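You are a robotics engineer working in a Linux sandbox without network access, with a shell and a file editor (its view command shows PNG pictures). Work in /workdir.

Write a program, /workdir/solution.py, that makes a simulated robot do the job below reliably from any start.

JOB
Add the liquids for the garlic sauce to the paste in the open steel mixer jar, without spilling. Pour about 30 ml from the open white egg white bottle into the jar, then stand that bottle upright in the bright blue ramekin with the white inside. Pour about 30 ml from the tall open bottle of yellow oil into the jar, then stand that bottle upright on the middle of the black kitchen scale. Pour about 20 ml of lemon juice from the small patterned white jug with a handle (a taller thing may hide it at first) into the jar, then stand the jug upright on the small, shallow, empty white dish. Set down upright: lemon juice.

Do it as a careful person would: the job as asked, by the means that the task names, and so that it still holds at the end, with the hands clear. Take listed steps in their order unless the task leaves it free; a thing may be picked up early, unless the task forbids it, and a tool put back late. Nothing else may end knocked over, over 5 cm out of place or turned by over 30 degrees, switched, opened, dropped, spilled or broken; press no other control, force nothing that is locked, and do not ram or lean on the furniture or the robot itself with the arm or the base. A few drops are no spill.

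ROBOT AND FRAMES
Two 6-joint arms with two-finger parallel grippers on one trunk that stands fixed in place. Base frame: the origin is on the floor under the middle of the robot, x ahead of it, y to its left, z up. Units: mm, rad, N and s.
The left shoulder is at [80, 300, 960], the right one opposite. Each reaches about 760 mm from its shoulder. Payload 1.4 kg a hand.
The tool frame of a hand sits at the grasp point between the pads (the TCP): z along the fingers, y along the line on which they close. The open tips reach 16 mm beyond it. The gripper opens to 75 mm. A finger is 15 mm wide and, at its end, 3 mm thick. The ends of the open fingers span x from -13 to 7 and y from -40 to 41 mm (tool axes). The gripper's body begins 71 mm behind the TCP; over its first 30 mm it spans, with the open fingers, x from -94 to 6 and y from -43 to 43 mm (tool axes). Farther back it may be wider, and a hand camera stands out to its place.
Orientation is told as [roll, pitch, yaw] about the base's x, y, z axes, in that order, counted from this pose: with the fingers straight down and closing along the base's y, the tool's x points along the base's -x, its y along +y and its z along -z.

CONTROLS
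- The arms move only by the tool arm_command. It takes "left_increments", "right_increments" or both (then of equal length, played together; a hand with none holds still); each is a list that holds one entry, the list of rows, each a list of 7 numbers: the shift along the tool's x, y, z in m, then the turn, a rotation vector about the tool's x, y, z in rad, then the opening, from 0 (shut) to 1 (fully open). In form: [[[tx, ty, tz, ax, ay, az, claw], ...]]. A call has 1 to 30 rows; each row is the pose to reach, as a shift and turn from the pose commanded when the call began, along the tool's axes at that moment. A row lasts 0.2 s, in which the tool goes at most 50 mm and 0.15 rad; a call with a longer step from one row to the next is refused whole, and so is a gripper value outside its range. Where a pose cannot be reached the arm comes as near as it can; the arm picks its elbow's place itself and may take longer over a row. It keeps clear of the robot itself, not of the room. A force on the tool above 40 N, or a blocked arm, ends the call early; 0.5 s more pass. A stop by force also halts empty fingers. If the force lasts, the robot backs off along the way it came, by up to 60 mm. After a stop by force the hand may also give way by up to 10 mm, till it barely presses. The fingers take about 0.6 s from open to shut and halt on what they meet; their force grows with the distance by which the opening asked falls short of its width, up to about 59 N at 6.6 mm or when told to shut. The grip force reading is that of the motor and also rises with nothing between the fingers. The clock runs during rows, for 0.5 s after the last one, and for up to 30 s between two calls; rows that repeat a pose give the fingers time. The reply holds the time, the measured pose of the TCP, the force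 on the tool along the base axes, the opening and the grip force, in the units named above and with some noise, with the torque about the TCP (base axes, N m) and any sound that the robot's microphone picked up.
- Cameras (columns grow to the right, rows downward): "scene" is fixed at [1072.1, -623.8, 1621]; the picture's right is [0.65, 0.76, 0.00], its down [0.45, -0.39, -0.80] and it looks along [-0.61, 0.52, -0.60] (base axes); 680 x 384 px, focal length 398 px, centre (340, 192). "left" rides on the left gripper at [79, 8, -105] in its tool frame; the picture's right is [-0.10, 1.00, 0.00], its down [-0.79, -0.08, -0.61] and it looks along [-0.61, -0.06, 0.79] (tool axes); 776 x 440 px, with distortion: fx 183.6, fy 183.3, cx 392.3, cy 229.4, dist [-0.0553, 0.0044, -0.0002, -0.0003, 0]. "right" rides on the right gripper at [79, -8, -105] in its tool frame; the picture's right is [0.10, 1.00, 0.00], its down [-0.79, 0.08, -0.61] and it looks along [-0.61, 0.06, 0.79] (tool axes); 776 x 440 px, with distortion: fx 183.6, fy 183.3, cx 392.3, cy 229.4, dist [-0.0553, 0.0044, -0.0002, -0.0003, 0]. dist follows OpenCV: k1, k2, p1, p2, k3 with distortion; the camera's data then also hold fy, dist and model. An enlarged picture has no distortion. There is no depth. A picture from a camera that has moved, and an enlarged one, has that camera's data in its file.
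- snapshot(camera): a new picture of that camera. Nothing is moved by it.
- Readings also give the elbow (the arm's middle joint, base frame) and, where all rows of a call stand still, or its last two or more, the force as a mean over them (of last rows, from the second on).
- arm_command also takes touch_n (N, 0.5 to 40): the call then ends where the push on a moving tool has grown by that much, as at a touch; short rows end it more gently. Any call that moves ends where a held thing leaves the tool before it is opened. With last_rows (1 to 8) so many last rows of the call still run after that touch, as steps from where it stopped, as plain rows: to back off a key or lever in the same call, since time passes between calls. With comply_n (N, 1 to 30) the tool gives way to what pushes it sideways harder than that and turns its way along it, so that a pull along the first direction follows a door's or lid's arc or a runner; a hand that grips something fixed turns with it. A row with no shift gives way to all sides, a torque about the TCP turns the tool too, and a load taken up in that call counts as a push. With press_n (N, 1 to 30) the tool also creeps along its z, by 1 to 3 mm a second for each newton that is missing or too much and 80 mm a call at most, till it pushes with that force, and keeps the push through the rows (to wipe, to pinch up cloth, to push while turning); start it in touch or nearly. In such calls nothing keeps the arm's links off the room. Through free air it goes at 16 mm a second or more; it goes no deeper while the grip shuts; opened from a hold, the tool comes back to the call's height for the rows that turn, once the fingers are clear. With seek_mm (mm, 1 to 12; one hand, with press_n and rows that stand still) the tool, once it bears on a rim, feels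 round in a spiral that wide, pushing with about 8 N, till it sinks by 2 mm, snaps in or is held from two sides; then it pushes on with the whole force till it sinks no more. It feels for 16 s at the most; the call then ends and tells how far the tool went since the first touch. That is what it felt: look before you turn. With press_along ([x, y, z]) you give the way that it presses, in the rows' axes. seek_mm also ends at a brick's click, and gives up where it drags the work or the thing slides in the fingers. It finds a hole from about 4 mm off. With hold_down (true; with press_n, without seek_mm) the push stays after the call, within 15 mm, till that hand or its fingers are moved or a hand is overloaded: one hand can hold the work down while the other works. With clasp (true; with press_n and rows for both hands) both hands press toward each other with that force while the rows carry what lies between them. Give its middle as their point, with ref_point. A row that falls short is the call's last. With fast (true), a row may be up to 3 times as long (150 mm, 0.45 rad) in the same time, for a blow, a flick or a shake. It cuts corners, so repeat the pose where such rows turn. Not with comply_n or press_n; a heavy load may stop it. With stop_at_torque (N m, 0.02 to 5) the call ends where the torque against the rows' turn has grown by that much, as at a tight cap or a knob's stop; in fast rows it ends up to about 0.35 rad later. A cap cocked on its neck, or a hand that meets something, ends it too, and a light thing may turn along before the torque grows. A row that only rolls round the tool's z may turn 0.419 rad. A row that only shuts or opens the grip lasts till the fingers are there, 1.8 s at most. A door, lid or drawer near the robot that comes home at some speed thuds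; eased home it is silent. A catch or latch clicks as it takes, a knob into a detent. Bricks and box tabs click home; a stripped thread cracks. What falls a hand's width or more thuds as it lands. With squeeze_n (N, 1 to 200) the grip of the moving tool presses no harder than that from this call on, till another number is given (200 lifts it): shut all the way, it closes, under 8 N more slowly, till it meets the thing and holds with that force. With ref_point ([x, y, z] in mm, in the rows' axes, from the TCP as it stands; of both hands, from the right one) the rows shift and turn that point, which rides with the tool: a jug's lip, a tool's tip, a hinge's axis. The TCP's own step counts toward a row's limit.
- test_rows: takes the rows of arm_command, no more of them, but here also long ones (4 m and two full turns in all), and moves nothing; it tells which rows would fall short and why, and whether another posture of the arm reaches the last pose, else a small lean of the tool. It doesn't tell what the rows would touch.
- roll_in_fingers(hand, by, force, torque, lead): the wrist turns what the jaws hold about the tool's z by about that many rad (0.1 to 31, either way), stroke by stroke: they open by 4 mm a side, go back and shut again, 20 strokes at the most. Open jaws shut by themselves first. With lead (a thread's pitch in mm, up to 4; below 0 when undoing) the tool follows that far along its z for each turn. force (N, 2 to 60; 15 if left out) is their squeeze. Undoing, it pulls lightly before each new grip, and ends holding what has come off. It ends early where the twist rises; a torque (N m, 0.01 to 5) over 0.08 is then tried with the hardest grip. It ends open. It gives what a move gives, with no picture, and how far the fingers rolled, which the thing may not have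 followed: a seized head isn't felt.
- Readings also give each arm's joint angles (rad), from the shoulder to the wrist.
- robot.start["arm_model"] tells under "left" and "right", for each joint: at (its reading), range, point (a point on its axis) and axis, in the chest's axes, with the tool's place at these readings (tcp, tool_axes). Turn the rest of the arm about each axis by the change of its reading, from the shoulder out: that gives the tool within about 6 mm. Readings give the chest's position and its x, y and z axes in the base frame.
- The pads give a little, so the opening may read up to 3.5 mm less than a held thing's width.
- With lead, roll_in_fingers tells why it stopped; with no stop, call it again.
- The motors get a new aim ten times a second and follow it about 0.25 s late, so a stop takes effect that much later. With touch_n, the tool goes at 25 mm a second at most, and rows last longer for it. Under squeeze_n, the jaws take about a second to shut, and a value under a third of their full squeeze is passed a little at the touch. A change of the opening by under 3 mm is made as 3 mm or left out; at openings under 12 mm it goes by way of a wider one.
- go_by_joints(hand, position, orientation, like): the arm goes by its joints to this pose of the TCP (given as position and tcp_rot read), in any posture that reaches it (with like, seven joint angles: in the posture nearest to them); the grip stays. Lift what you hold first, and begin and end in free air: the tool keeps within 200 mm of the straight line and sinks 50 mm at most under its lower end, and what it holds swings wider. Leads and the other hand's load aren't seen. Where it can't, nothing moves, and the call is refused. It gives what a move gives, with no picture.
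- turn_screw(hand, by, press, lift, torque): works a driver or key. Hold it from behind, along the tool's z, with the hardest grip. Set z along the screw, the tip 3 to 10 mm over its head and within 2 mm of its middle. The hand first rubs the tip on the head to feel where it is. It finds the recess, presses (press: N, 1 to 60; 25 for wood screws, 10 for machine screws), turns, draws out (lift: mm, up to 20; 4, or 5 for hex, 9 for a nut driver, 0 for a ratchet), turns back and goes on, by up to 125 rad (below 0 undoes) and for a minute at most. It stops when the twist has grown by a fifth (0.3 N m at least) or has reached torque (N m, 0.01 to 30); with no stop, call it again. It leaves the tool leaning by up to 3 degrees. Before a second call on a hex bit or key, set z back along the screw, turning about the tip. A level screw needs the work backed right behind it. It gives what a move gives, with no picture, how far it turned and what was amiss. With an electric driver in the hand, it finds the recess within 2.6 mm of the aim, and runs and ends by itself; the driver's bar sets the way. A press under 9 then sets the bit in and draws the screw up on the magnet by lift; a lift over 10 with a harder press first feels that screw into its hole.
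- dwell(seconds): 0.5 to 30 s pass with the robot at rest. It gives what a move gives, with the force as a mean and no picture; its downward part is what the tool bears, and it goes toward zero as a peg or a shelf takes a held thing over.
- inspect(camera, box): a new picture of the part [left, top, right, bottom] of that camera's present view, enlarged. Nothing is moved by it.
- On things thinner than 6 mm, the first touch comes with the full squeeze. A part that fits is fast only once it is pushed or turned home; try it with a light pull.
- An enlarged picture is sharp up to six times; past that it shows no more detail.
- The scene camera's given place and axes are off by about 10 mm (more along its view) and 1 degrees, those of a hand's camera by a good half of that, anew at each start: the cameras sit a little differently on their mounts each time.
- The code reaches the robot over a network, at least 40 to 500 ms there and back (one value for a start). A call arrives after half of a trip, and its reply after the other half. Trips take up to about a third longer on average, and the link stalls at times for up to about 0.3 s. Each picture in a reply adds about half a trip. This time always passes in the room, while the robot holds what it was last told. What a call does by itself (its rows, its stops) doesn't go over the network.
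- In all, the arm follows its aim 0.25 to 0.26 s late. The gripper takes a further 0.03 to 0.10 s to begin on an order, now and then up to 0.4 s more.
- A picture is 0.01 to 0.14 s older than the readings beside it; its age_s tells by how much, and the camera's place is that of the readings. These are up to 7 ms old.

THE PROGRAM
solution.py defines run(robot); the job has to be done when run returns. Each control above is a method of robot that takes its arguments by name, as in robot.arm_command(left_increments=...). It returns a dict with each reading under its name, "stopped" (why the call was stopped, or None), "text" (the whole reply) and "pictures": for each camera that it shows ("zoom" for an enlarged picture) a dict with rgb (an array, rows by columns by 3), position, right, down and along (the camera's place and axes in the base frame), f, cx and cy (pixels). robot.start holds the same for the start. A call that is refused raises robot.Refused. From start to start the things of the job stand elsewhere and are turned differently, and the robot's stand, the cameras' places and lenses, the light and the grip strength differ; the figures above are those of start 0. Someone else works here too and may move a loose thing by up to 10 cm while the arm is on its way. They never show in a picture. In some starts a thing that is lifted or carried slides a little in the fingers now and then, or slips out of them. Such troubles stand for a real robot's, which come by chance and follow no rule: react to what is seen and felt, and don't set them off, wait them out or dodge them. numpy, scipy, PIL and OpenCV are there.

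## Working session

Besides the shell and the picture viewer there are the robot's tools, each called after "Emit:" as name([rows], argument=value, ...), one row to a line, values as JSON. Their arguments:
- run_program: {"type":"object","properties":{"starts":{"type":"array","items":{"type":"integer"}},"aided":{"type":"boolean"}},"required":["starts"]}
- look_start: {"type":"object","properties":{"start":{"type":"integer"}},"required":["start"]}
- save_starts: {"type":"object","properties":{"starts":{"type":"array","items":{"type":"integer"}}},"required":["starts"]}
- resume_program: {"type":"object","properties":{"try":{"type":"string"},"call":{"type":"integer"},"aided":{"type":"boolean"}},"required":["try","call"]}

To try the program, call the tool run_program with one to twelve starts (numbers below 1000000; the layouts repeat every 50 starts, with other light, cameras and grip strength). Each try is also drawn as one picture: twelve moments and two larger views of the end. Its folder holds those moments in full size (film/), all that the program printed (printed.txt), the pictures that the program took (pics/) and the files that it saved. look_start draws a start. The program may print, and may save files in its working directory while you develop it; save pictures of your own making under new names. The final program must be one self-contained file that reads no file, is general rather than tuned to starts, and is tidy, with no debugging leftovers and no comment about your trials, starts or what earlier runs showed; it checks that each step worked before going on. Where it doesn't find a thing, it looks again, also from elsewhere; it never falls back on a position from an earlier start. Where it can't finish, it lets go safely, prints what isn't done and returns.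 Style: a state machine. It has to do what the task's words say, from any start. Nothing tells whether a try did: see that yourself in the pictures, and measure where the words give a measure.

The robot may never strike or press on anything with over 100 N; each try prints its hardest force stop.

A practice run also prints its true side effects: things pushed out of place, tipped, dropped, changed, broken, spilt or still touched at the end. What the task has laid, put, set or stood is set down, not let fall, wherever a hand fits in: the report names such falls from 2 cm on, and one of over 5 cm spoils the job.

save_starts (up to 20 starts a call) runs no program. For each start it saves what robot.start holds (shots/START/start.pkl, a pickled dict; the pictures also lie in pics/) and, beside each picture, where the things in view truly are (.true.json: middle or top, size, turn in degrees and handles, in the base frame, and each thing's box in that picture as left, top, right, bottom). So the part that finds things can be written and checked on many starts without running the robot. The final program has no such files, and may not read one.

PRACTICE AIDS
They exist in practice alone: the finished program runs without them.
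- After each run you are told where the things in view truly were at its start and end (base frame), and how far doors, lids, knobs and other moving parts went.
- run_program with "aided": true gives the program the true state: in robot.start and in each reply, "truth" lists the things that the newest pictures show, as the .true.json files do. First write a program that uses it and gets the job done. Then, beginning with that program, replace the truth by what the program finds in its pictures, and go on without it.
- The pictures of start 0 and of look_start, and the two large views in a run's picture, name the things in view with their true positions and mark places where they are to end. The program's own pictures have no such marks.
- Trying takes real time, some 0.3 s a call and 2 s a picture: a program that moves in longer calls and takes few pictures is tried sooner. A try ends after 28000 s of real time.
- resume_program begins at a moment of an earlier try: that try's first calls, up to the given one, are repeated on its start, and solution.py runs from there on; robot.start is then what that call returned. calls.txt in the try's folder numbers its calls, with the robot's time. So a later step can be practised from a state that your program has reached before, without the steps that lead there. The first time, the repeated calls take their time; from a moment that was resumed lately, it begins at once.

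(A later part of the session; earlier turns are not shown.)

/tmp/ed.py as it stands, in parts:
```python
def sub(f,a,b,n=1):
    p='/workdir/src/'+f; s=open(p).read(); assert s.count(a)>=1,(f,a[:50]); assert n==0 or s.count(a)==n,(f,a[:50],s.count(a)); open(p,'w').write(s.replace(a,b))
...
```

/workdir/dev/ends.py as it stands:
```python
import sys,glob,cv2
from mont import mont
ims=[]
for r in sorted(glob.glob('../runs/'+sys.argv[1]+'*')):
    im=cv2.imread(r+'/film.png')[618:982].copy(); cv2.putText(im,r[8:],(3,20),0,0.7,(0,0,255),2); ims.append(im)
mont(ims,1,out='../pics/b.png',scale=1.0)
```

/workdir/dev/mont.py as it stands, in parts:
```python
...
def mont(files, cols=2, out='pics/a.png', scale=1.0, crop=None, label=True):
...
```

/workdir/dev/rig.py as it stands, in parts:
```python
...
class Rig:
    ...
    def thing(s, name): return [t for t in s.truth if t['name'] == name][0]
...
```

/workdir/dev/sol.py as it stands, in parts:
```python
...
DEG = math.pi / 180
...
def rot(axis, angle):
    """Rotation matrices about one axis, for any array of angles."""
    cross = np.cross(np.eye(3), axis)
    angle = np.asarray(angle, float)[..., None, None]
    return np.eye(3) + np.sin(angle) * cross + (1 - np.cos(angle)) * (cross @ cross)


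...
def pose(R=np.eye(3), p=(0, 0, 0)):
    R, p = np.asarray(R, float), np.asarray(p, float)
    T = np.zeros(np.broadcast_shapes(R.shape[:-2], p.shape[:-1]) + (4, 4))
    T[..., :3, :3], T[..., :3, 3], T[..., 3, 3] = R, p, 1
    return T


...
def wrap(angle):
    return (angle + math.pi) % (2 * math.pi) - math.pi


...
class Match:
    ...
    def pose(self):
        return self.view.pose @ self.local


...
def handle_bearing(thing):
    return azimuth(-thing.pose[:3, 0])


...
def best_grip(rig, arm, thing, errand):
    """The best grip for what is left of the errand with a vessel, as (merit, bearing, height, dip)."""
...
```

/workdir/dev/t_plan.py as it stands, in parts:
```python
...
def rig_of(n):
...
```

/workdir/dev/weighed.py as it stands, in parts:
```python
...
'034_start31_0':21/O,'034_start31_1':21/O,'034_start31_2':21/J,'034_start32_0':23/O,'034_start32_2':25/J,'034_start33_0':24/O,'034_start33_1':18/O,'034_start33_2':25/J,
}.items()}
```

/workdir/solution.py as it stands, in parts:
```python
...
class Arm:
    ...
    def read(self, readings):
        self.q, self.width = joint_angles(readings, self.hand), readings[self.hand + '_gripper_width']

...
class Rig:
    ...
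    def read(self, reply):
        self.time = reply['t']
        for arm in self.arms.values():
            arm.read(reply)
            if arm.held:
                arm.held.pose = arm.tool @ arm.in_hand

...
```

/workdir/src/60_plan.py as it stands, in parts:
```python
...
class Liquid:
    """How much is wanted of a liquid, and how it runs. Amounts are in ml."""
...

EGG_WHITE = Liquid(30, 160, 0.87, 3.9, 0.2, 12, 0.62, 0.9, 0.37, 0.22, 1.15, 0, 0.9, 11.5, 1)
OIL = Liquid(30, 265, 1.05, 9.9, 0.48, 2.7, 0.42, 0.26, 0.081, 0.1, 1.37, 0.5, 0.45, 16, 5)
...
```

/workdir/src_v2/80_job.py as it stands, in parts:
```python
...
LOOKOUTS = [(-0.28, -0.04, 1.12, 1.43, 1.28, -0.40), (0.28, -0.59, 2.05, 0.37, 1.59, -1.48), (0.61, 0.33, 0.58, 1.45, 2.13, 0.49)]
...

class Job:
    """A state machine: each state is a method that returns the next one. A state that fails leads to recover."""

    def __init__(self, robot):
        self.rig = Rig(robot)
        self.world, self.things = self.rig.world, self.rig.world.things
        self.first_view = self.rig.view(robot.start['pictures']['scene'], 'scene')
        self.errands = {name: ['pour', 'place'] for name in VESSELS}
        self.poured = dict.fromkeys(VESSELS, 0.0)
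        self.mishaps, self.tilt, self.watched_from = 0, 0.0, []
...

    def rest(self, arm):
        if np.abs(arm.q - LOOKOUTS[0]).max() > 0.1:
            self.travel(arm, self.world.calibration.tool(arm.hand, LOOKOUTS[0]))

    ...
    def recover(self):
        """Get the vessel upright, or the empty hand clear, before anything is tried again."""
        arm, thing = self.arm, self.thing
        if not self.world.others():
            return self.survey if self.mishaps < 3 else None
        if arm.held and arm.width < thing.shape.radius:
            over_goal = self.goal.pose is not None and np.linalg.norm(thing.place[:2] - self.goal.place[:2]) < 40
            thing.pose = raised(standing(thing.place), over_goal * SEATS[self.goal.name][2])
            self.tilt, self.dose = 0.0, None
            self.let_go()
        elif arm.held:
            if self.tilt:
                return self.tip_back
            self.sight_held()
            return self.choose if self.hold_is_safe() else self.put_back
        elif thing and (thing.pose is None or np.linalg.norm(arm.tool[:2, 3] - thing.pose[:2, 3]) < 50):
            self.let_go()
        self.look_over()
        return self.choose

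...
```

```bash
cd /workdir/dev; python3 - <<'E'
from ed import *
sub('80_job.py',"""    def rest(self, arm):
        if np.abs(arm.q - LOOKOUTS[0]).max() > 0.1:
""","""    def rest(self, arm):
        if not at_rest(arm):
""")
sub('80_job.py',"""class Job:
""","""def at_rest(arm):
    return np.abs(arm.q - LOOKOUTS[0]).max() <= 0.1


class Job:
""")
sub('80_job.py',"elif thing and (thing.pose is None or np.linalg.norm","elif thing and not at_rest(arm) and (thing.pose is None or np.linalg.norm")
sub('60_plan.py',"EGG_WHITE = Liquid(30, 160, 0.87, 3.9, 0.2, 12, 0.62, 0.9, 0.37, 0.22, 1.15, 0, 0.9, 11.5, 1)","EGG_WHITE = Liquid(30, 152, 0.825, 3.9, 0.2, 11.4, 0.59, 0.85, 0.393, 0.22, 1.15, 0, 0.9, 11, 1)")
s=open('weighed.py').read().replace("}.items()}","'038_start30_1':26/E,'038_start31_1':25/E,'038_start32_1':26/E,'038_start33_1':29/E,'038_start38_1':35/E,\n}.items()}"); open('weighed.py','w').write(s)
E
python3 build.py x; cp ../solution.py ../final_v3.py; cp -r ../src ../src_v3; diff ../final_v2.py ../solution.py; cd ..; python3 -c "import solution"; python3 -m pyflakes solution.py 2>/dev/null; cd dev; timeout 60 python3 t_fit4.py egg ""
```

```text
1090c1090
< EGG_WHITE = Liquid(30, 160, 0.87, 3.9, 0.2, 12, 0.62, 0.9, 0.37, 0.22, 1.15, 0, 0.9, 11.5, 1)
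---
> EGG_WHITE = Liquid(30, 152, 0.825, 3.9, 0.2, 11.4, 0.59, 0.85, 0.393, 0.22, 1.15, 0, 0.9, 11, 1)
1331c1331
<             cost = 6 * abs(swing) + 9 * push + 50 * (push > 75 * DEG) + 30 * (room < 6)
---
>             cost = 6 * abs(swing) + 9 * push + 70 * np.clip(push - 52 * DEG, 0, 0.7) + 50 * (push > 75 * DEG) + 30 * (room < 6)
1555a1556,1559
> def at_rest(arm):
>     return np.abs(arm.q - LOOKOUTS[0]).max() <= 0.1
> 
> 
1703c1707
<         if np.abs(arm.q - LOOKOUTS[0]).max() > 0.1:
---
>         if not at_rest(arm):
1996c2000
<         elif thing and (thing.pose is None or np.linalg.norm(arm.tool[:2, 3] - thing.pose[:2, 3]) < 50):
---
>         elif thing and not at_rest(arm) and (thing.pose is None or np.linalg.norm(arm.tool[:2, 3] - thing.pose[:2, 3]) < 50):
egg {'bulk': 0.82, 'lag': 3.9, 'delay': 0.2, 'early': 11.4, 'drip': 0.59, 'faint': 0.85, 'width': 0.39, 'growth': 1.15, 'power': 1, 'sigma': 0.45, 'miss': 0.05, 'eps': 0.08, 'first': 5.5, 'ssc': 0.22, 'inertia': 0.01, 'least': 0.01}
  020.51_0 34.0 25.9+-2.8;  020.51_1 32.0 26.8+-2.7;  022.100_0  15.6+-1.7;  023.101_0 21.4 23.2+-2.4;  023.101_1 14.6 13.6+-1.5;  023.101_2 17.5 17.9+-1.4;  023.5_0  21.0+-1.8;  025.150_0 27.2 26.6+-2.8;  025.150_1 27.2 26.4+-3.3;  025.150_2 33.0 26.4+-2.6;  025.61_0  27.0+-3.1;  025.8_0  26.4+-3.0;  026.25_0  27.1+-3.2;  027.14_0  27.3+-2.7;  027.15_0  27.6+-2.8;  027.16_0  27.3+-2.8;  027.17_0  26.7+-2.0;  027.18_0  27.0+-2.7;  027.20_0  27.6+-3.7;  027.21_0  26.9+-3.2;  027.4_0  27.0+-2.1;  030.200_0 26.2 26.7+-3.1;  030.200_1 25.2 26.0+-2.0;  030.201_0 25.2 26.2+-3.9;  030.201_1 26.2 25.0+-1.9;  030.24_0  27.0+-2.2;  030.250_0 30.1 27.1+-2.8;  030.250_1 28.2 27.2+-2.3;  030.26_0  27.1+-2.2;  038.30_1 25.2 27.9+-2.5;  038.31_1 24.3 28.3+-3.3;  038.32_1 25.2 28.2+-3.6;  038.33_1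 28.2 29.1+-3.4;  038.38_1 34.0 28.2+-3.4;  038.39_1  28.7+-3.0;
   ll -662.0 bias -0.030 sd 0.115
```

Emit:
run_program(starts=[40,41,42,43,44])

```text
start 40: the program ran to its end; ended at 790 s after 729 calls; force stops 0; side effects: none; picture: runs/040_start40/film.png
truly, at the start (base frame, mm): egg white bottle middle [503.0, 280.0, 969.0], turned -31.0 degrees; steel mixer jar middle [654.0, 80.0, 986.0], turned -180.0 degrees; ramekin middle [612.0, 350.0, 923.0], turned 172.0 degrees; oil bottle middle [627.0, -107.0, 1009.0], turned 114.0 degrees; kitchen scale pan top [598.0, -250.0, 918.0], turned -90.0 degrees; lemon juice jug middle [736.0, -87.0, 940.0], turned 60.0 degrees; dip dish middle [494.0, -53.0, 913.0], turned -83.0 degrees; kitchen scale tare button middle [494.0, -305.0, 919.0], slid to -0.0 (shut 0.0, open 2.0); kitchen scale middle [580.0, -250.0, 909.0], turned -90.0 degrees; egg white bottle cap middle [550.0, 450.0, 908.0], turned -90.0 degrees; salt pot middle [750.0, -415.0, 920.0], turned -90.0 degrees; lid clip middle [510.0, 691.0, 918.0], turned to 0.0 degrees (shut 0.0, open 95.0)
truly, at the end (base frame, mm): egg white bottle middle [610.0, 352.0, 977.0], turned -22.0 degrees; steel mixer jar middle [655.0, 80.0, 986.0], turned -179.0 degrees; ramekin middle [612.0, 350.0, 923.0], turned 172.0 degrees; oil bottle middle [597.0, -250.0, 1027.0], turned 111.0 degrees; kitchen scale pan top [598.0, -250.0, 918.0], turned -90.0 degrees; lemon juice jug middle [736.0, -87.0, 940.0], turned 60.0 degrees; dip dish middle [464.0, -87.0, 913.0], turned -64.0 degrees; kitchen scale tare button middle [494.0, -305.0, 919.0], slid to -0.0 (shut 0.0, open 2.0); egg white bottle cap middle [550.0, 450.0, 908.0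], turned -90.0 degrees; kitchen scale middle [580.0, -250.0, 909.0], turned -90.0 degrees; lid clip middle [510.0, 691.0, 918.0], turned to 0.0 degrees (shut 0.0, open 95.0)
truly, parts that move: kitchen scale tare button slides from 0 (shut) to 2 (open) mm: -0 at the start, -0 to -0 on the way, -0 at the end; lid clip turns from 0 (shut) to 95 (open) degrees: 0 at the start, 0 to 0 on the way, 0 at the end; speed dial turns from 0 (shut) to 120 (open) degrees: 0 at the start, 0 to 0 on the way, 0 at the end; overload reset button slides from 0 (shut) to 3 (open) mm: -0 at the start, -0 to -0 on the way, -0 at the end; lid clip turns from 0 (shut) to 95 (open) degrees: 0 at the start, 0 to 0 on the way, 0 at the end; lid clip turns from 0 (shut) to 95 (open) degrees: 0 at the start, 0 to 0 on the way, 0 at the end; top drawer slides from 0 (shut) to 475 (open) mm: 0 at the start, 0 to 0 on the way, 0 at the end; drive coupler turns from 0 (shut) to 360 (open) degrees: -0 at the start, -0 to -0 on the way, -0 at the end
close: the fingers did not close on the body of the lemon juice jug
close: the fingers did not close on the body of the lemon juice jug
close: the fingers did not close on the body of the lemon juice jug
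close: the fingers did not close on the body of the lemon juice jug
close: the fingers did not close on the body of the lemon juice jug
close: the fingers did not close on the body of the lemon juice jug
close: the fingers did not close on the body of the lemon juice jug
close: the fingers did not close on the body of the lemon juice jug
close: the fingers did not close on the body of the lemon juice jug
close: the fingers did not close on the body of the lemon juice jug
close: the fingers did not close on the body of the lemon juice jug
close: the fingers did not close on the body of the lemon juice jug
close: the fingers did not close on the body of the lemon juice jug
close: the fingers did not close on the body of the lemon juice jug
close: the fingers did not close on the body of the lemon juice jug
Not done: pour the lemon juice jug, place the lemon juice jug

start 41: the program ran to its end; ended at 359 s after 378 calls; force stops 0; side effects: none; picture: runs/040_start41/film.png
truly, at the start (base frame, mm): egg white bottle middle [462.0, 156.0, 969.0], turned -174.0 degrees; steel mixer jar middle [554.0, 30.0, 986.0], turned -180.0 degrees; ramekin middle [427.0, 281.0, 923.0], turned -151.0 degrees; oil bottle middle [520.0, -103.0, 1009.0], turned 155.0 degrees; kitchen scale pan top [498.0, -300.0, 918.0], turned -90.0 degrees; lemon juice jug middle [630.0, -175.0, 940.0], turned -90.0 degrees; dip dish middle [410.0, -90.0, 913.0], turned -90.0 degrees; kitchen scale middle [480.0, -300.0, 909.0], turned -90.0 degrees; lid clip middle [410.0, 641.0, 918.0], turned to 0.0 degrees (shut 0.0, open 95.0); lid clip middle [536.0, 584.0, 918.0], turned to 0.0 degrees (shut 0.0, open 95.0); domed lid middle [490.0, 650.0, 950.0], turned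 -90.0 degrees; small feed cap middle [490.0, 650.0, 1004.0], turned -90.0 degrees; salt pot middle [650.0, -465.0, 920.0], turned -90.0 degrees; top drawer middle [589.0, -8.0, 779.0], slid to 0.0 (shut 0.0, open 475.0); speed dial middle [662.0, 153.0, 970.0], turned to 0.0 degrees (shut 0.0, open 120.0)
truly, at the end (base frame, mm): egg white bottle middle [428.0, 282.0, 977.0], turned -157.0 degrees; steel mixer jar middle [554.0, 30.0, 986.0], turned -180.0 degrees; ramekin middle [427.0, 281.0, 923.0], turned -151.0 degrees; oil bottle middle [497.0, -303.0, 1027.0], turned 127.0 degrees; kitchen scale pan top [498.0, -300.0, 918.0], turned -90.0 degrees; lemon juice jug middle [427.0, -95.0, 948.0], turned -12.0 degrees; dip dish middle [410.0, -90.0, 913.0], turned -90.0 degrees; kitchen scale tare button middle [394.0, -355.0, 919.0], slid to -0.0 (shut 0.0, open 2.0); egg white bottle cap middle [450.0, 400.0, 908.0], turned -90.0 degrees; kitchen scale middle [480.0, -300.0, 909.0], turned -90.0 degrees; small feed cap middle [490.0, 650.0, 1004.0], turned -90.0 degrees; lid clip middle [410.0, 641.0, 918.0], turned to 0.0 degrees (shut 0.0, open 95.0); lid clip middle [536.0, 584.0, 918.0], turned to 0.0 degrees (shut 0.0, open 95.0); salt pot middle [650.0, -465.0, 920.0], turned -90.0 degrees; domed lid middle [490.0, 650.0, 950.0], turned -90.0 degrees; speed dial middle [662.0, 153.0, 970.0], turned to 0.0 degrees (shut 0.0, open 120.0)
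truly, parts that move: lid clip turns from 0 (shut) to 95 (open) degrees: 0 at the start, 0 to 0 on the way, 0 at the end; lid clip turns from 0 (shut) to 95 (open) degrees: 0 at the start, 0 to 0 on the way, 0 at the end; top drawer slides from 0 (shut) to 475 (open) mm: 0 at the start, 0 to 0 on the way, 0 at the end; speed dial turns from 0 (shut) to 120 (open) degrees: 0 at the start, 0 to 0 on the way, 0 at the end; overload reset button slides from 0 (shut) to 3 (open) mm: -0 at the start, -0 to -0 on the way, -0 at the end; drive coupler turns from 0 (shut) to 360 (open) degrees: -0 at the start, -0 to -0 on the way, -0 at the end; kitchen scale tare button slides from 0 (shut) to 2 (open) mm: -0 at the start, -0 to -0 on the way, -0 at the end; lid clip turns from 0 (shut) to 95 (open) degrees: 0 at the start, 0 to 0 on the way, 0 at the end
All three liquids are poured and their vessels stand in place.

start 42: the program ran to its end; ended at 453 s after 376 calls; force stops 0; side effects: none; picture: runs/040_start42/film.png
truly, at the start (base frame, mm): egg white bottle middle [515.0, 168.0, 969.0], turned 11.0 degrees; steel mixer jar middle [504.0, 30.0, 986.0], turned -180.0 degrees; ramekin middle [441.0, 296.0, 923.0], turned 11.0 degrees; oil bottle middle [490.0, -152.0, 1009.0], turned 94.0 degrees; kitchen scale pan top [448.0, -300.0, 918.0], turned -90.0 degrees; lemon juice jug middle [580.0, -175.0, 940.0], turned -90.0 degrees; dip dish middle [360.0, -90.0, 913.0], turned -90.0 degrees; kitchen scale tare button middle [344.0, -355.0, 919.0], slid to -0.0 (shut 0.0, open 2.0); egg white bottle cap middle [400.0, 400.0, 908.0], turned -90.0 degrees; kitchen scale middle [430.0, -300.0, 909.0], turned -90.0 degrees; speed dial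 middle [612.0, 153.0, 970.0], turned to 0.0 degrees (shut 0.0, open 120.0); lid clip middle [486.0, 584.0, 918.0], turned to 0.0 degrees (shut 0.0, open 95.0); whipping rotor middle [520.0, 30.0, 941.0], turned to -0.0 degrees (shut 0.0, open 360.0); lid clip middle [360.0, 641.0, 918.0], turned to 0.0 degrees (shut 0.0, open 95.0); overload reset button middle [645.0, 139.0, 1032.0], slid to -0.0 (shut 0.0, open 3.0); small feed cap middle [440.0, 650.0, 1004.0], turned -90.0 degrees
truly, at the end (base frame, mm): egg white bottle middle [443.0, 298.0, 977.0], turned 40.0 degrees; steel mixer jar middle [504.0, 30.0, 986.0], turned 180.0 degrees; ramekin middle [441.0, 296.0, 923.0], turned 11.0 degrees; oil bottle middle [451.0, -301.0, 1027.0], turned 85.0 degrees; kitchen scale pan top [448.0, -300.0, 918.0], turned -90.0 degrees; lemon juice jug middle [383.0, -87.0, 948.0], turned 1.0 degrees; dip dish middle [360.0, -90.0, 913.0], turned -90.0 degrees; kitchen scale tare button middle [344.0, -355.0, 919.0], slid to -0.0 (shut 0.0, open 2.0); kitchen scale middle [430.0, -300.0, 909.0], turned -90.0 degrees; egg white bottle cap middle [400.0, 400.0, 908.0], turned -90.0 degrees; small feed cap middle [440.0, 650.0, 1004.0], turned -90.0 degrees; salt pot middle [600.0, -465.0, 920.0], turned -90.0 degrees; lid clip middle [486.0, 584.0, 918.0], turned to 0.0 degrees (shut 0.0, open 95.0); speed dial middle [612.0, 153.0, 970.0], turned to 0.0 degrees (shut 0.0, open 120.0); overload reset button middle [645.0, 139.0, 1032.0], slid to -0.0 (shut 0.0, open 3.0); lid clip middle [360.0, 641.0, 918.0], turned to 0.0 degrees (shut 0.0, open 95.0)
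truly, parts that move: kitchen scale tare button slides from 0 (shut) to 2 (open) mm: -0 at the start, -0 to -0 on the way, -0 at the end; speed dial turns from 0 (shut) to 120 (open) degrees: 0 at the start, 0 to 0 on the way, 0 at the end; lid clip turns from 0 (shut) to 95 (open) degrees: 0 at the start, 0 to 0 on the way, 0 at the end; whipping rotor turns from 0 (shut) to 360 (open) degrees: -0 at the start, -0 to -0 on the way, 0 at the end; lid clip turns from 0 (shut) to 95 (open) degrees: 0 at the start, 0 to 0 on the way, 0 at the end; overload reset button slides from 0 (shut) to 3 (open) mm: -0 at the start, -0 to -0 on the way, -0 at the end; lid clip turns from 0 (shut) to 95 (open) degrees: 0 at the start, 0 to 0 on the way, 0 at the end; drive coupler turns from 0 (shut) to 360 (open) degrees: -0 at the start, -0 to -0 on the way, -0 at the end
lift: stopped in row 8 (right hand): the held thing left the tool; the commanded pose is now the measured one
All three liquids are poured and their vessels stand in place.

start 43: the program ran to its end; ended at 379 s after 380 calls; force stops 0; side effects: none; picture: runs/040_start43/film.png
truly, at the start (base frame, mm): egg white bottle middle [407.0, 113.0, 969.0], turned 80.0 degrees; steel mixer jar middle [554.0, -20.0, 986.0], turned -180.0 degrees; ramekin middle [537.0, 306.0, 923.0], turned -81.0 degrees; oil bottle middle [547.0, -217.0, 1009.0], turned 171.0 degrees; kitchen scale pan top [498.0, -350.0, 918.0], turned -90.0 degrees; lemon juice jug middle [630.0, -225.0, 940.0], turned -90.0 degrees; dip dish middle [410.0, -140.0, 913.0], turned -90.0 degrees; egg white bottle cap middle [450.0, 350.0, 908.0], turned -90.0 degrees; kitchen scale middle [480.0, -350.0, 909.0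], turned -90.0 degrees; lid clip middle [410.0, 591.0, 918.0], turned to 0.0 degrees (shut 0.0, open 95.0); lid clip middle [536.0, 534.0, 918.0], turned to 0.0 degrees (shut 0.0, open 95.0); domed lid middle [490.0, 600.0, 950.0], turned -90.0 degrees; small feed cap middle [490.0, 600.0, 1004.0], turned -90.0 degrees; top drawer middle [589.0, -58.0, 779.0], slid to 0.0 (shut 0.0, open 475.0); salt pot middle [650.0, -515.0, 920.0], turned -90.0 degrees; speed dial middle [662.0, 103.0, 970.0], turned to 0.0 degrees (shut 0.0, open 120.0)
truly, at the end (base frame, mm): egg white bottle middle [533.0, 306.0, 977.0], turned 106.0 degrees; steel mixer jar middle [554.0, -20.0, 986.0], turned -180.0 degrees; ramekin middle [537.0, 306.0, 923.0], turned -81.0 degrees; oil bottle middle [496.0, -353.0, 1027.0], turned 164.0 degrees; kitchen scale pan top [498.0, -350.0, 918.0], turned -90.0 degrees; lemon juice jug middle [424.0, -145.0, 948.0], turned -9.0 degrees; dip dish middle [410.0, -140.0, 913.0], turned -90.0 degrees; kitchen scale tare button middle [394.0, -405.0, 919.0], slid to -0.0 (shut 0.0, open 2.0); egg white bottle cap middle [450.0, 350.0, 908.0], turned -90.0 degrees; kitchen scale middle [480.0, -350.0, 909.0], turned -90.0 degrees; small feed cap middle [490.0, 600.0, 1004.0], turned -90.0 degrees; lid clip middle [410.0, 591.0, 918.0], turned to 0.0 degrees (shut 0.0, open 95.0); lid clip middle [536.0, 534.0, 918.0], turned to 0.0 degrees (shut 0.0, open 95.0); domed lid middle [490.0, 600.0, 950.0], turned -90.0 degrees; salt pot middle [650.0, -515.0, 920.0], turned -90.0 degrees; speed dial middle [662.0, 103.0, 970.0], turned to 0.0 degrees (shut 0.0, open 120.0)
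truly, parts that move: lid clip turns from 0 (shut) to 95 (open) degrees: 0 at the start, 0 to 0 on the way, 0 at the end; lid clip turns from 0 (shut) to 95 (open) degrees: 0 at the start, 0 to 0 on the way, 0 at the end; top drawer slides from 0 (shut) to 475 (open) mm: 0 at the start, 0 to 0 on the way, 0 at the end; speed dial turns from 0 (shut) to 120 (open) degrees: 0 at the start, 0 to 0 on the way, 0 at the end; overload reset button slides from 0 (shut) to 3 (open) mm: -0 at the start, -0 to -0 on the way, -0 at the end; kitchen scale tare button slides from 0 (shut) to 2 (open) mm: -0 at the start, -0 to -0 on the way, -0 at the end; lid clip turns from 0 (shut) to 95 (open) degrees: 0 at the start, 0 to 0 on the way, 0 at the end; drive coupler turns from 0 (shut) to 360 (open) degrees: -0 at the start, -0 to -0 on the way, -0 at the end
All three liquids are poured and their vessels stand in place.

start 44: the program ran to its end; ended at 384 s after 392 calls; force stops 0; side effects: none; picture: runs/040_start44/film.png
truly, at the start (base frame, mm): egg white bottle middle [389.0, 231.0, 969.0], turned 154.0 degrees; steel mixer jar middle [554.0, 30.0, 986.0], turned -180.0 degrees; ramekin middle [534.0, 398.0, 923.0], turned -88.0 degrees; oil bottle middle [551.0, -122.0, 1009.0], turned -3.0 degrees; kitchen scale pan top [498.0, -300.0, 918.0], turned -90.0 degrees; lemon juice jug middle [630.0, -130.0, 940.0], turned 92.0 degrees; dip dish middle [410.0, -90.0, 913.0], turned -90.0 degrees; kitchen scale tare button middle [394.0, -355.0, 919.0], slid to -0.0 (shut 0.0, open 2.0); egg white bottle cap middle [450.0, 400.0, 908.0], turned -90.0 degrees; kitchen scale middle [480.0, -300.0, 909.0], turned -90.0 degrees; lid clip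 middle [410.0, 641.0, 918.0], turned to 0.0 degrees (shut 0.0, open 95.0); lid clip middle [536.0, 584.0, 918.0], turned to 0.0 degrees (shut 0.0, open 95.0); domed lid middle [490.0, 650.0, 950.0], turned -90.0 degrees; small feed cap middle [490.0, 650.0, 1004.0], turned -90.0 degrees; salt pot middle [650.0, -465.0, 920.0], turned -90.0 degrees; top drawer middle [589.0, -8.0, 779.0], slid to 0.0 (shut 0.0, open 475.0)
truly, at the end (base frame, mm): egg white bottle middle [531.0, 401.0, 977.0], turned 177.0 degrees; steel mixer jar middle [554.0, 30.0, 986.0], turned 180.0 degrees; ramekin middle [534.0, 398.0, 923.0], turned -88.0 degrees; oil bottle middle [500.0, -301.0, 1027.0], turned -23.0 degrees; kitchen scale pan top [498.0, -300.0, 918.0], turned -90.0 degrees; lemon juice jug middle [425.0, -82.0, 948.0], turned 67.0 degrees; dip dish middle [410.0, -90.0, 913.0], turned -90.0 degrees; kitchen scale tare button middle [394.0, -355.0, 919.0], slid to -0.0 (shut 0.0, open 2.0); kitchen scale middle [480.0, -300.0, 909.0], turned -90.0 degrees; egg white bottle cap middle [450.0, 400.0, 908.0], turned -90.0 degrees; small feed cap middle [490.0, 650.0, 1004.0], turned -90.0 degrees; lid clip middle [536.0, 584.0, 918.0], turned to 0.0 degrees (shut 0.0, open 95.0); lid clip middle [410.0, 641.0, 918.0], turned to 0.0 degrees (shut 0.0, open 95.0); salt pot middle [650.0, -465.0, 920.0], turned -90.0 degrees; domed lid middle [490.0, 650.0, 950.0], turned -90.0 degrees; speed dial middle [662.0, 153.0, 970.0], turned to 0.0 degrees (shut 0.0, open 120.0)
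truly, parts that move: kitchen scale tare button slides from 0 (shut) to 2 (open) mm: -0 at the start, -0 to -0 on the way, -0 at the end; lid clip turns from 0 (shut) to 95 (open) degrees: 0 at the start, 0 to 0 on the way, 0 at the end; lid clip turns from 0 (shut) to 95 (open) degrees: 0 at the start, 0 to 0 on the way, 0 at the end; top drawer slides from 0 (shut) to 475 (open) mm: 0 at the start, 0 to 0 on the way, 0 at the end; speed dial turns from 0 (shut) to 120 (open) degrees: 0 at the start, 0 to 0 on the way, 0 at the end; drive coupler turns from 0 (shut) to 360 (open) degrees: -0 at the start, -0 to -0 on the way, -0 at the end; overload reset button slides from 0 (shut) to 3 (open) mm: -0 at the start, -0 to -0 on the way, -0 at the end; lid clip turns from 0 (shut) to 95 (open) degrees: 0 at the start, 0 to 0 on the way, 0 at the end
All three liquids are poured and their vessels stand in place.
```

```bash
cd /workdir/dev; cmp ../solution.py ../final_v3.py && echo v3; timeout 20 python3 ends.py 040; sed -n '/^class Thing/,/^class World/p' ../src/40_world.py; grep -n "^SURE\|^LIKELY\|SURE, \|def evidence" -A4 ../src/*.py | head -40; ls ../runs/040_start40/pics | tail -4
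```

```text
v3
class Thing:
    def __init__(self, name):
        self.name, self.shape = name, SHAPES[name]
        self.pose, self.matches = None, []

    @property
    def place(self):
        return np.r_[self.pose[:2, 3], azimuth(self.pose[:3, 0])]

    def parts(self):
        return [apply(self.pose, part) for part in self.shape.parts]

    def misfit(self, place):
        errors = difference(np.array([match.pose for match in self.matches]), standing(place))
        return np.einsum('nij,nj->ni', [match.weight for match in self.matches], errors)

    def settle(self, matches):
        """Stand the thing where these matches have it."""
        self.matches = matches
        self.pose = max(matches, key=lambda match: match.score * match.seen).pose
        self.pose = standing(least_squares(lambda place: damped(self.misfit(place)).ravel(), self.place, x_scale=[10, 10, 0.1]).x)


def evidence(shape, matches):
    return sum((match.score - 0.28) * match.seen + 0.2 * min(colour_support(match.view, shape, match.pose[None, :3, 3])[0], 0)
               for match in matches)


class World:
../src/40_world.py:7:LIKELY, SURE = 0.33, 0.42
../src/40_world.py-8-
../src/40_world.py-9-
../src/40_world.py-10-def joint_angles(readings, hand):
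../src/40_world.py-11-    return np.delete(readings[hand + '_joint angles'], 2)
--
../src/40_world.py:118:def evidence(shape, matches):
../src/40_world.py-119-    return sum((match.score - 0.28) * match.seen + 0.2 * min(colour_support(match.view, shape, match.pose[None, :3, 3])[0], 0)
../src/40_world.py-120-               for match in matches)
../src/40_world.py-121-
../src/40_world.py-122-
776_left.json
776_left.png
778_right.json
778_right.png
```

View /workdir/runs/040_start40/film.png

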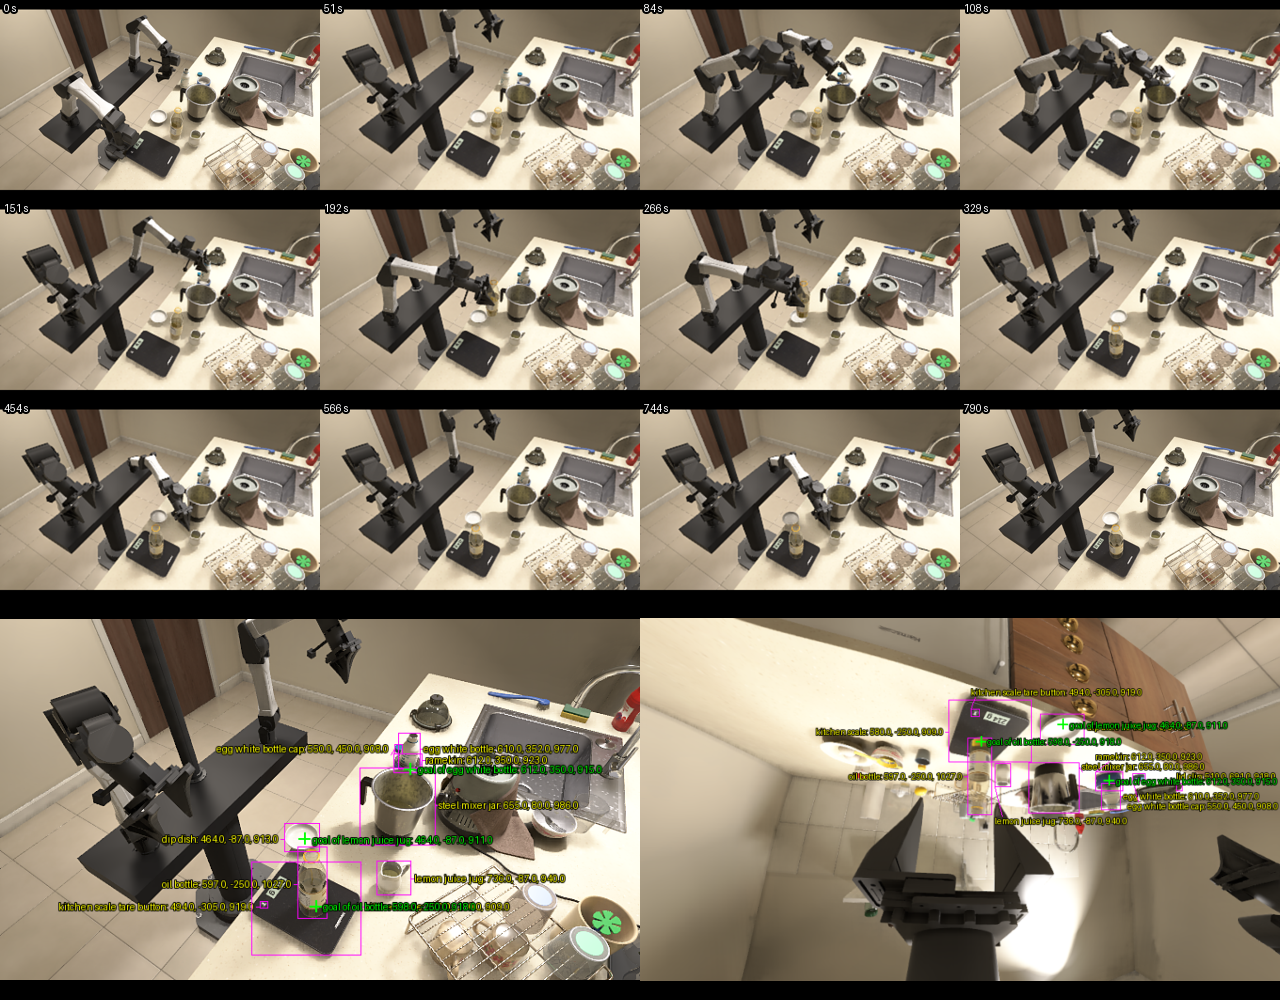

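View /workdir/pics/b.png

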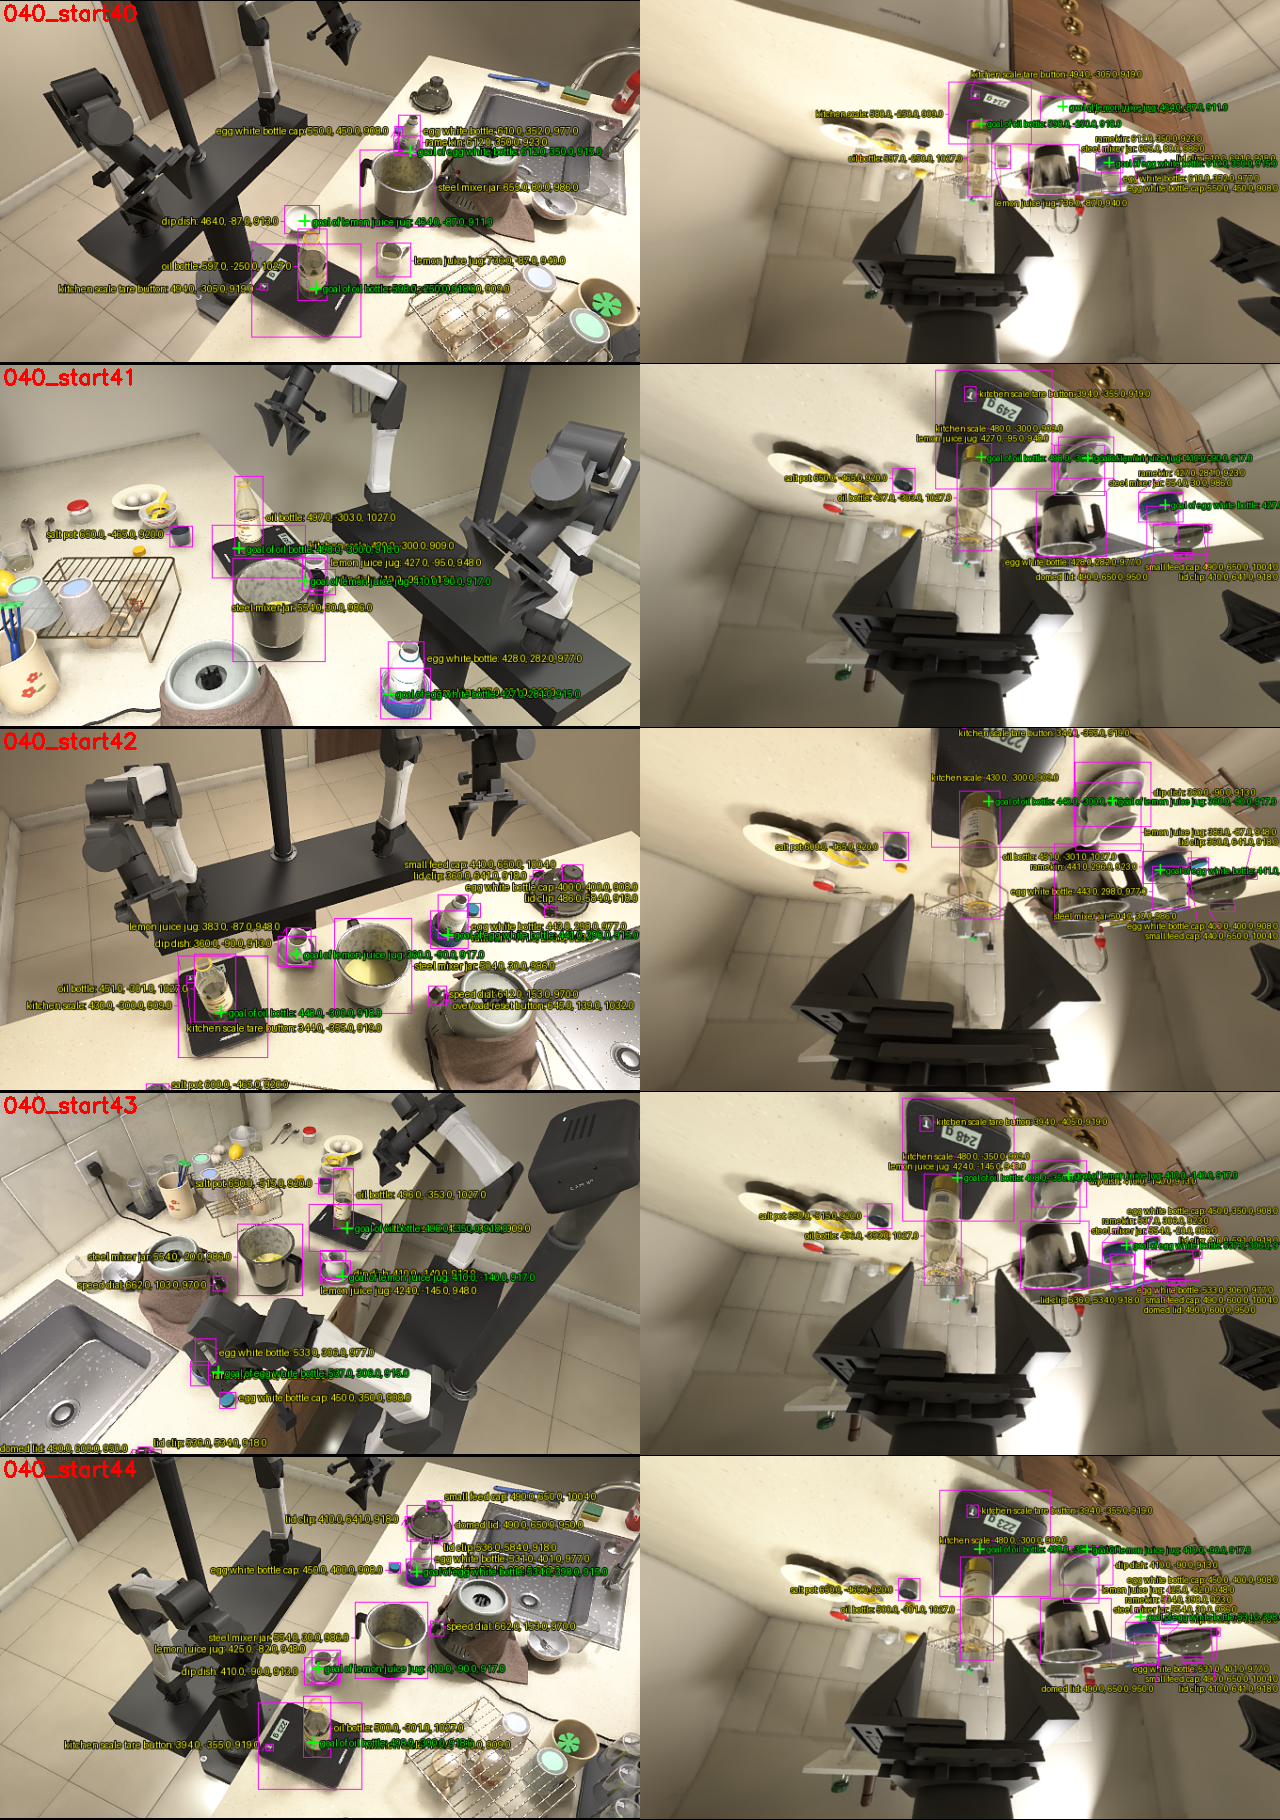

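```bash
cd /workdir; grep -n "" runs/040_start40/calls.txt | sed -n '330,362p' | cut -c1-170; cd dev; python3 - <<'E'
import glob,cv2,json
from mont import mont
F=sorted(glob.glob('../runs/040_start40/pics/*_left.png'))[-14:]
ims=[]
for f in F[-9:]:
    im=cv2.imread(f)[::-1,::-1].copy(); cv2.putText(im,f.split('/')[-1],(3,18),0,0.7,(0,255,255),2); ims.append(im)
mont(ims,3,out='../pics/a.png',scale=0.7)
E
cat > /tmp/p.py <<'E'
import sys; sys.path.insert(0,'/workdir/dev')
from t_plan import *
g=rig_of(0); T=g.world.things
P=dict(egg=(610,352,8,0),oil=(597,-250,18,0),jar=(670,80,0,-180),ramekin=(612,350,0,0),dish=(464,-87,0,0),scale=(581,-250,0,0),jug=(728.5,-100,0,60))
off={k:T[k].pose.copy() for k in T}
for k,(x,y,z,a) in P.items():
    R=off[k][:3,:3] if k!='jug' else rot(Z,(a+180)*DEG)
    T[k].pose=pose(R,[x,y,900+z])
for h,a in g.arms.items():
    m,b,hh,d=best_grip(g,a,T['jug'],('pour','place')); print(h,round(m),round(b/DEG),hh,d,round(wrap(handle_bearing(T['jug'])-b)/DEG))
E
timeout 20 python3 /tmp/p.py
```

```text
330:330 347.0 s snapshot
331:331 347.4 s snapshot
332:332 349.2 s arm_command
333:333 349.4 s snapshot
334:334 350.9 s arm_command
335:335 352.2 s arm_command
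336:336 353.5 s arm_command
337:337 355.0 s arm_command
338:338 355.2 s inspect
339:339 355.5 s inspect
340:340 355.8 s inspect
341:341 356.1 s snapshot
342:342 356.4 s snapshot
343:343 363.6 s arm_command
344:344 363.9 s inspect
345:345 364.2 s inspect
346:346 364.5 s inspect
347:347 364.8 s snapshot
348:348 365.1 s snapshot
349:349 373.0 s arm_command
350:350 373.2 s snapshot
351:351 375.1 s arm_command
352:352 375.3 s snapshot
353:353 376.7 s arm_command
354:354 376.9 s snapshot
355:355 378.8 s arm_command
356:356 379.8 s arm_command
357:357 380.7 s arm_command
358:358 380.9 s snapshot
359:359 381.2 s inspect
360:360 381.6 s snapshot
361:361 381.9 s snapshot
362:362 383.8 s arm_command
left -223 -26 67 20 86Traceback (most recent call last):
  File "/tmp/p.py", line 10, in <module>
    m,b,hh,d=best_grip(g,a,T['jug'],('pour','place')); print(h,round(m),round(b/DEG),hh,d,round(wrap(handle_bearing(T['jug'])-b)/DEG))
                                                               ~~~~~^^^
OverflowError: cannot convert float infinity to integer
```

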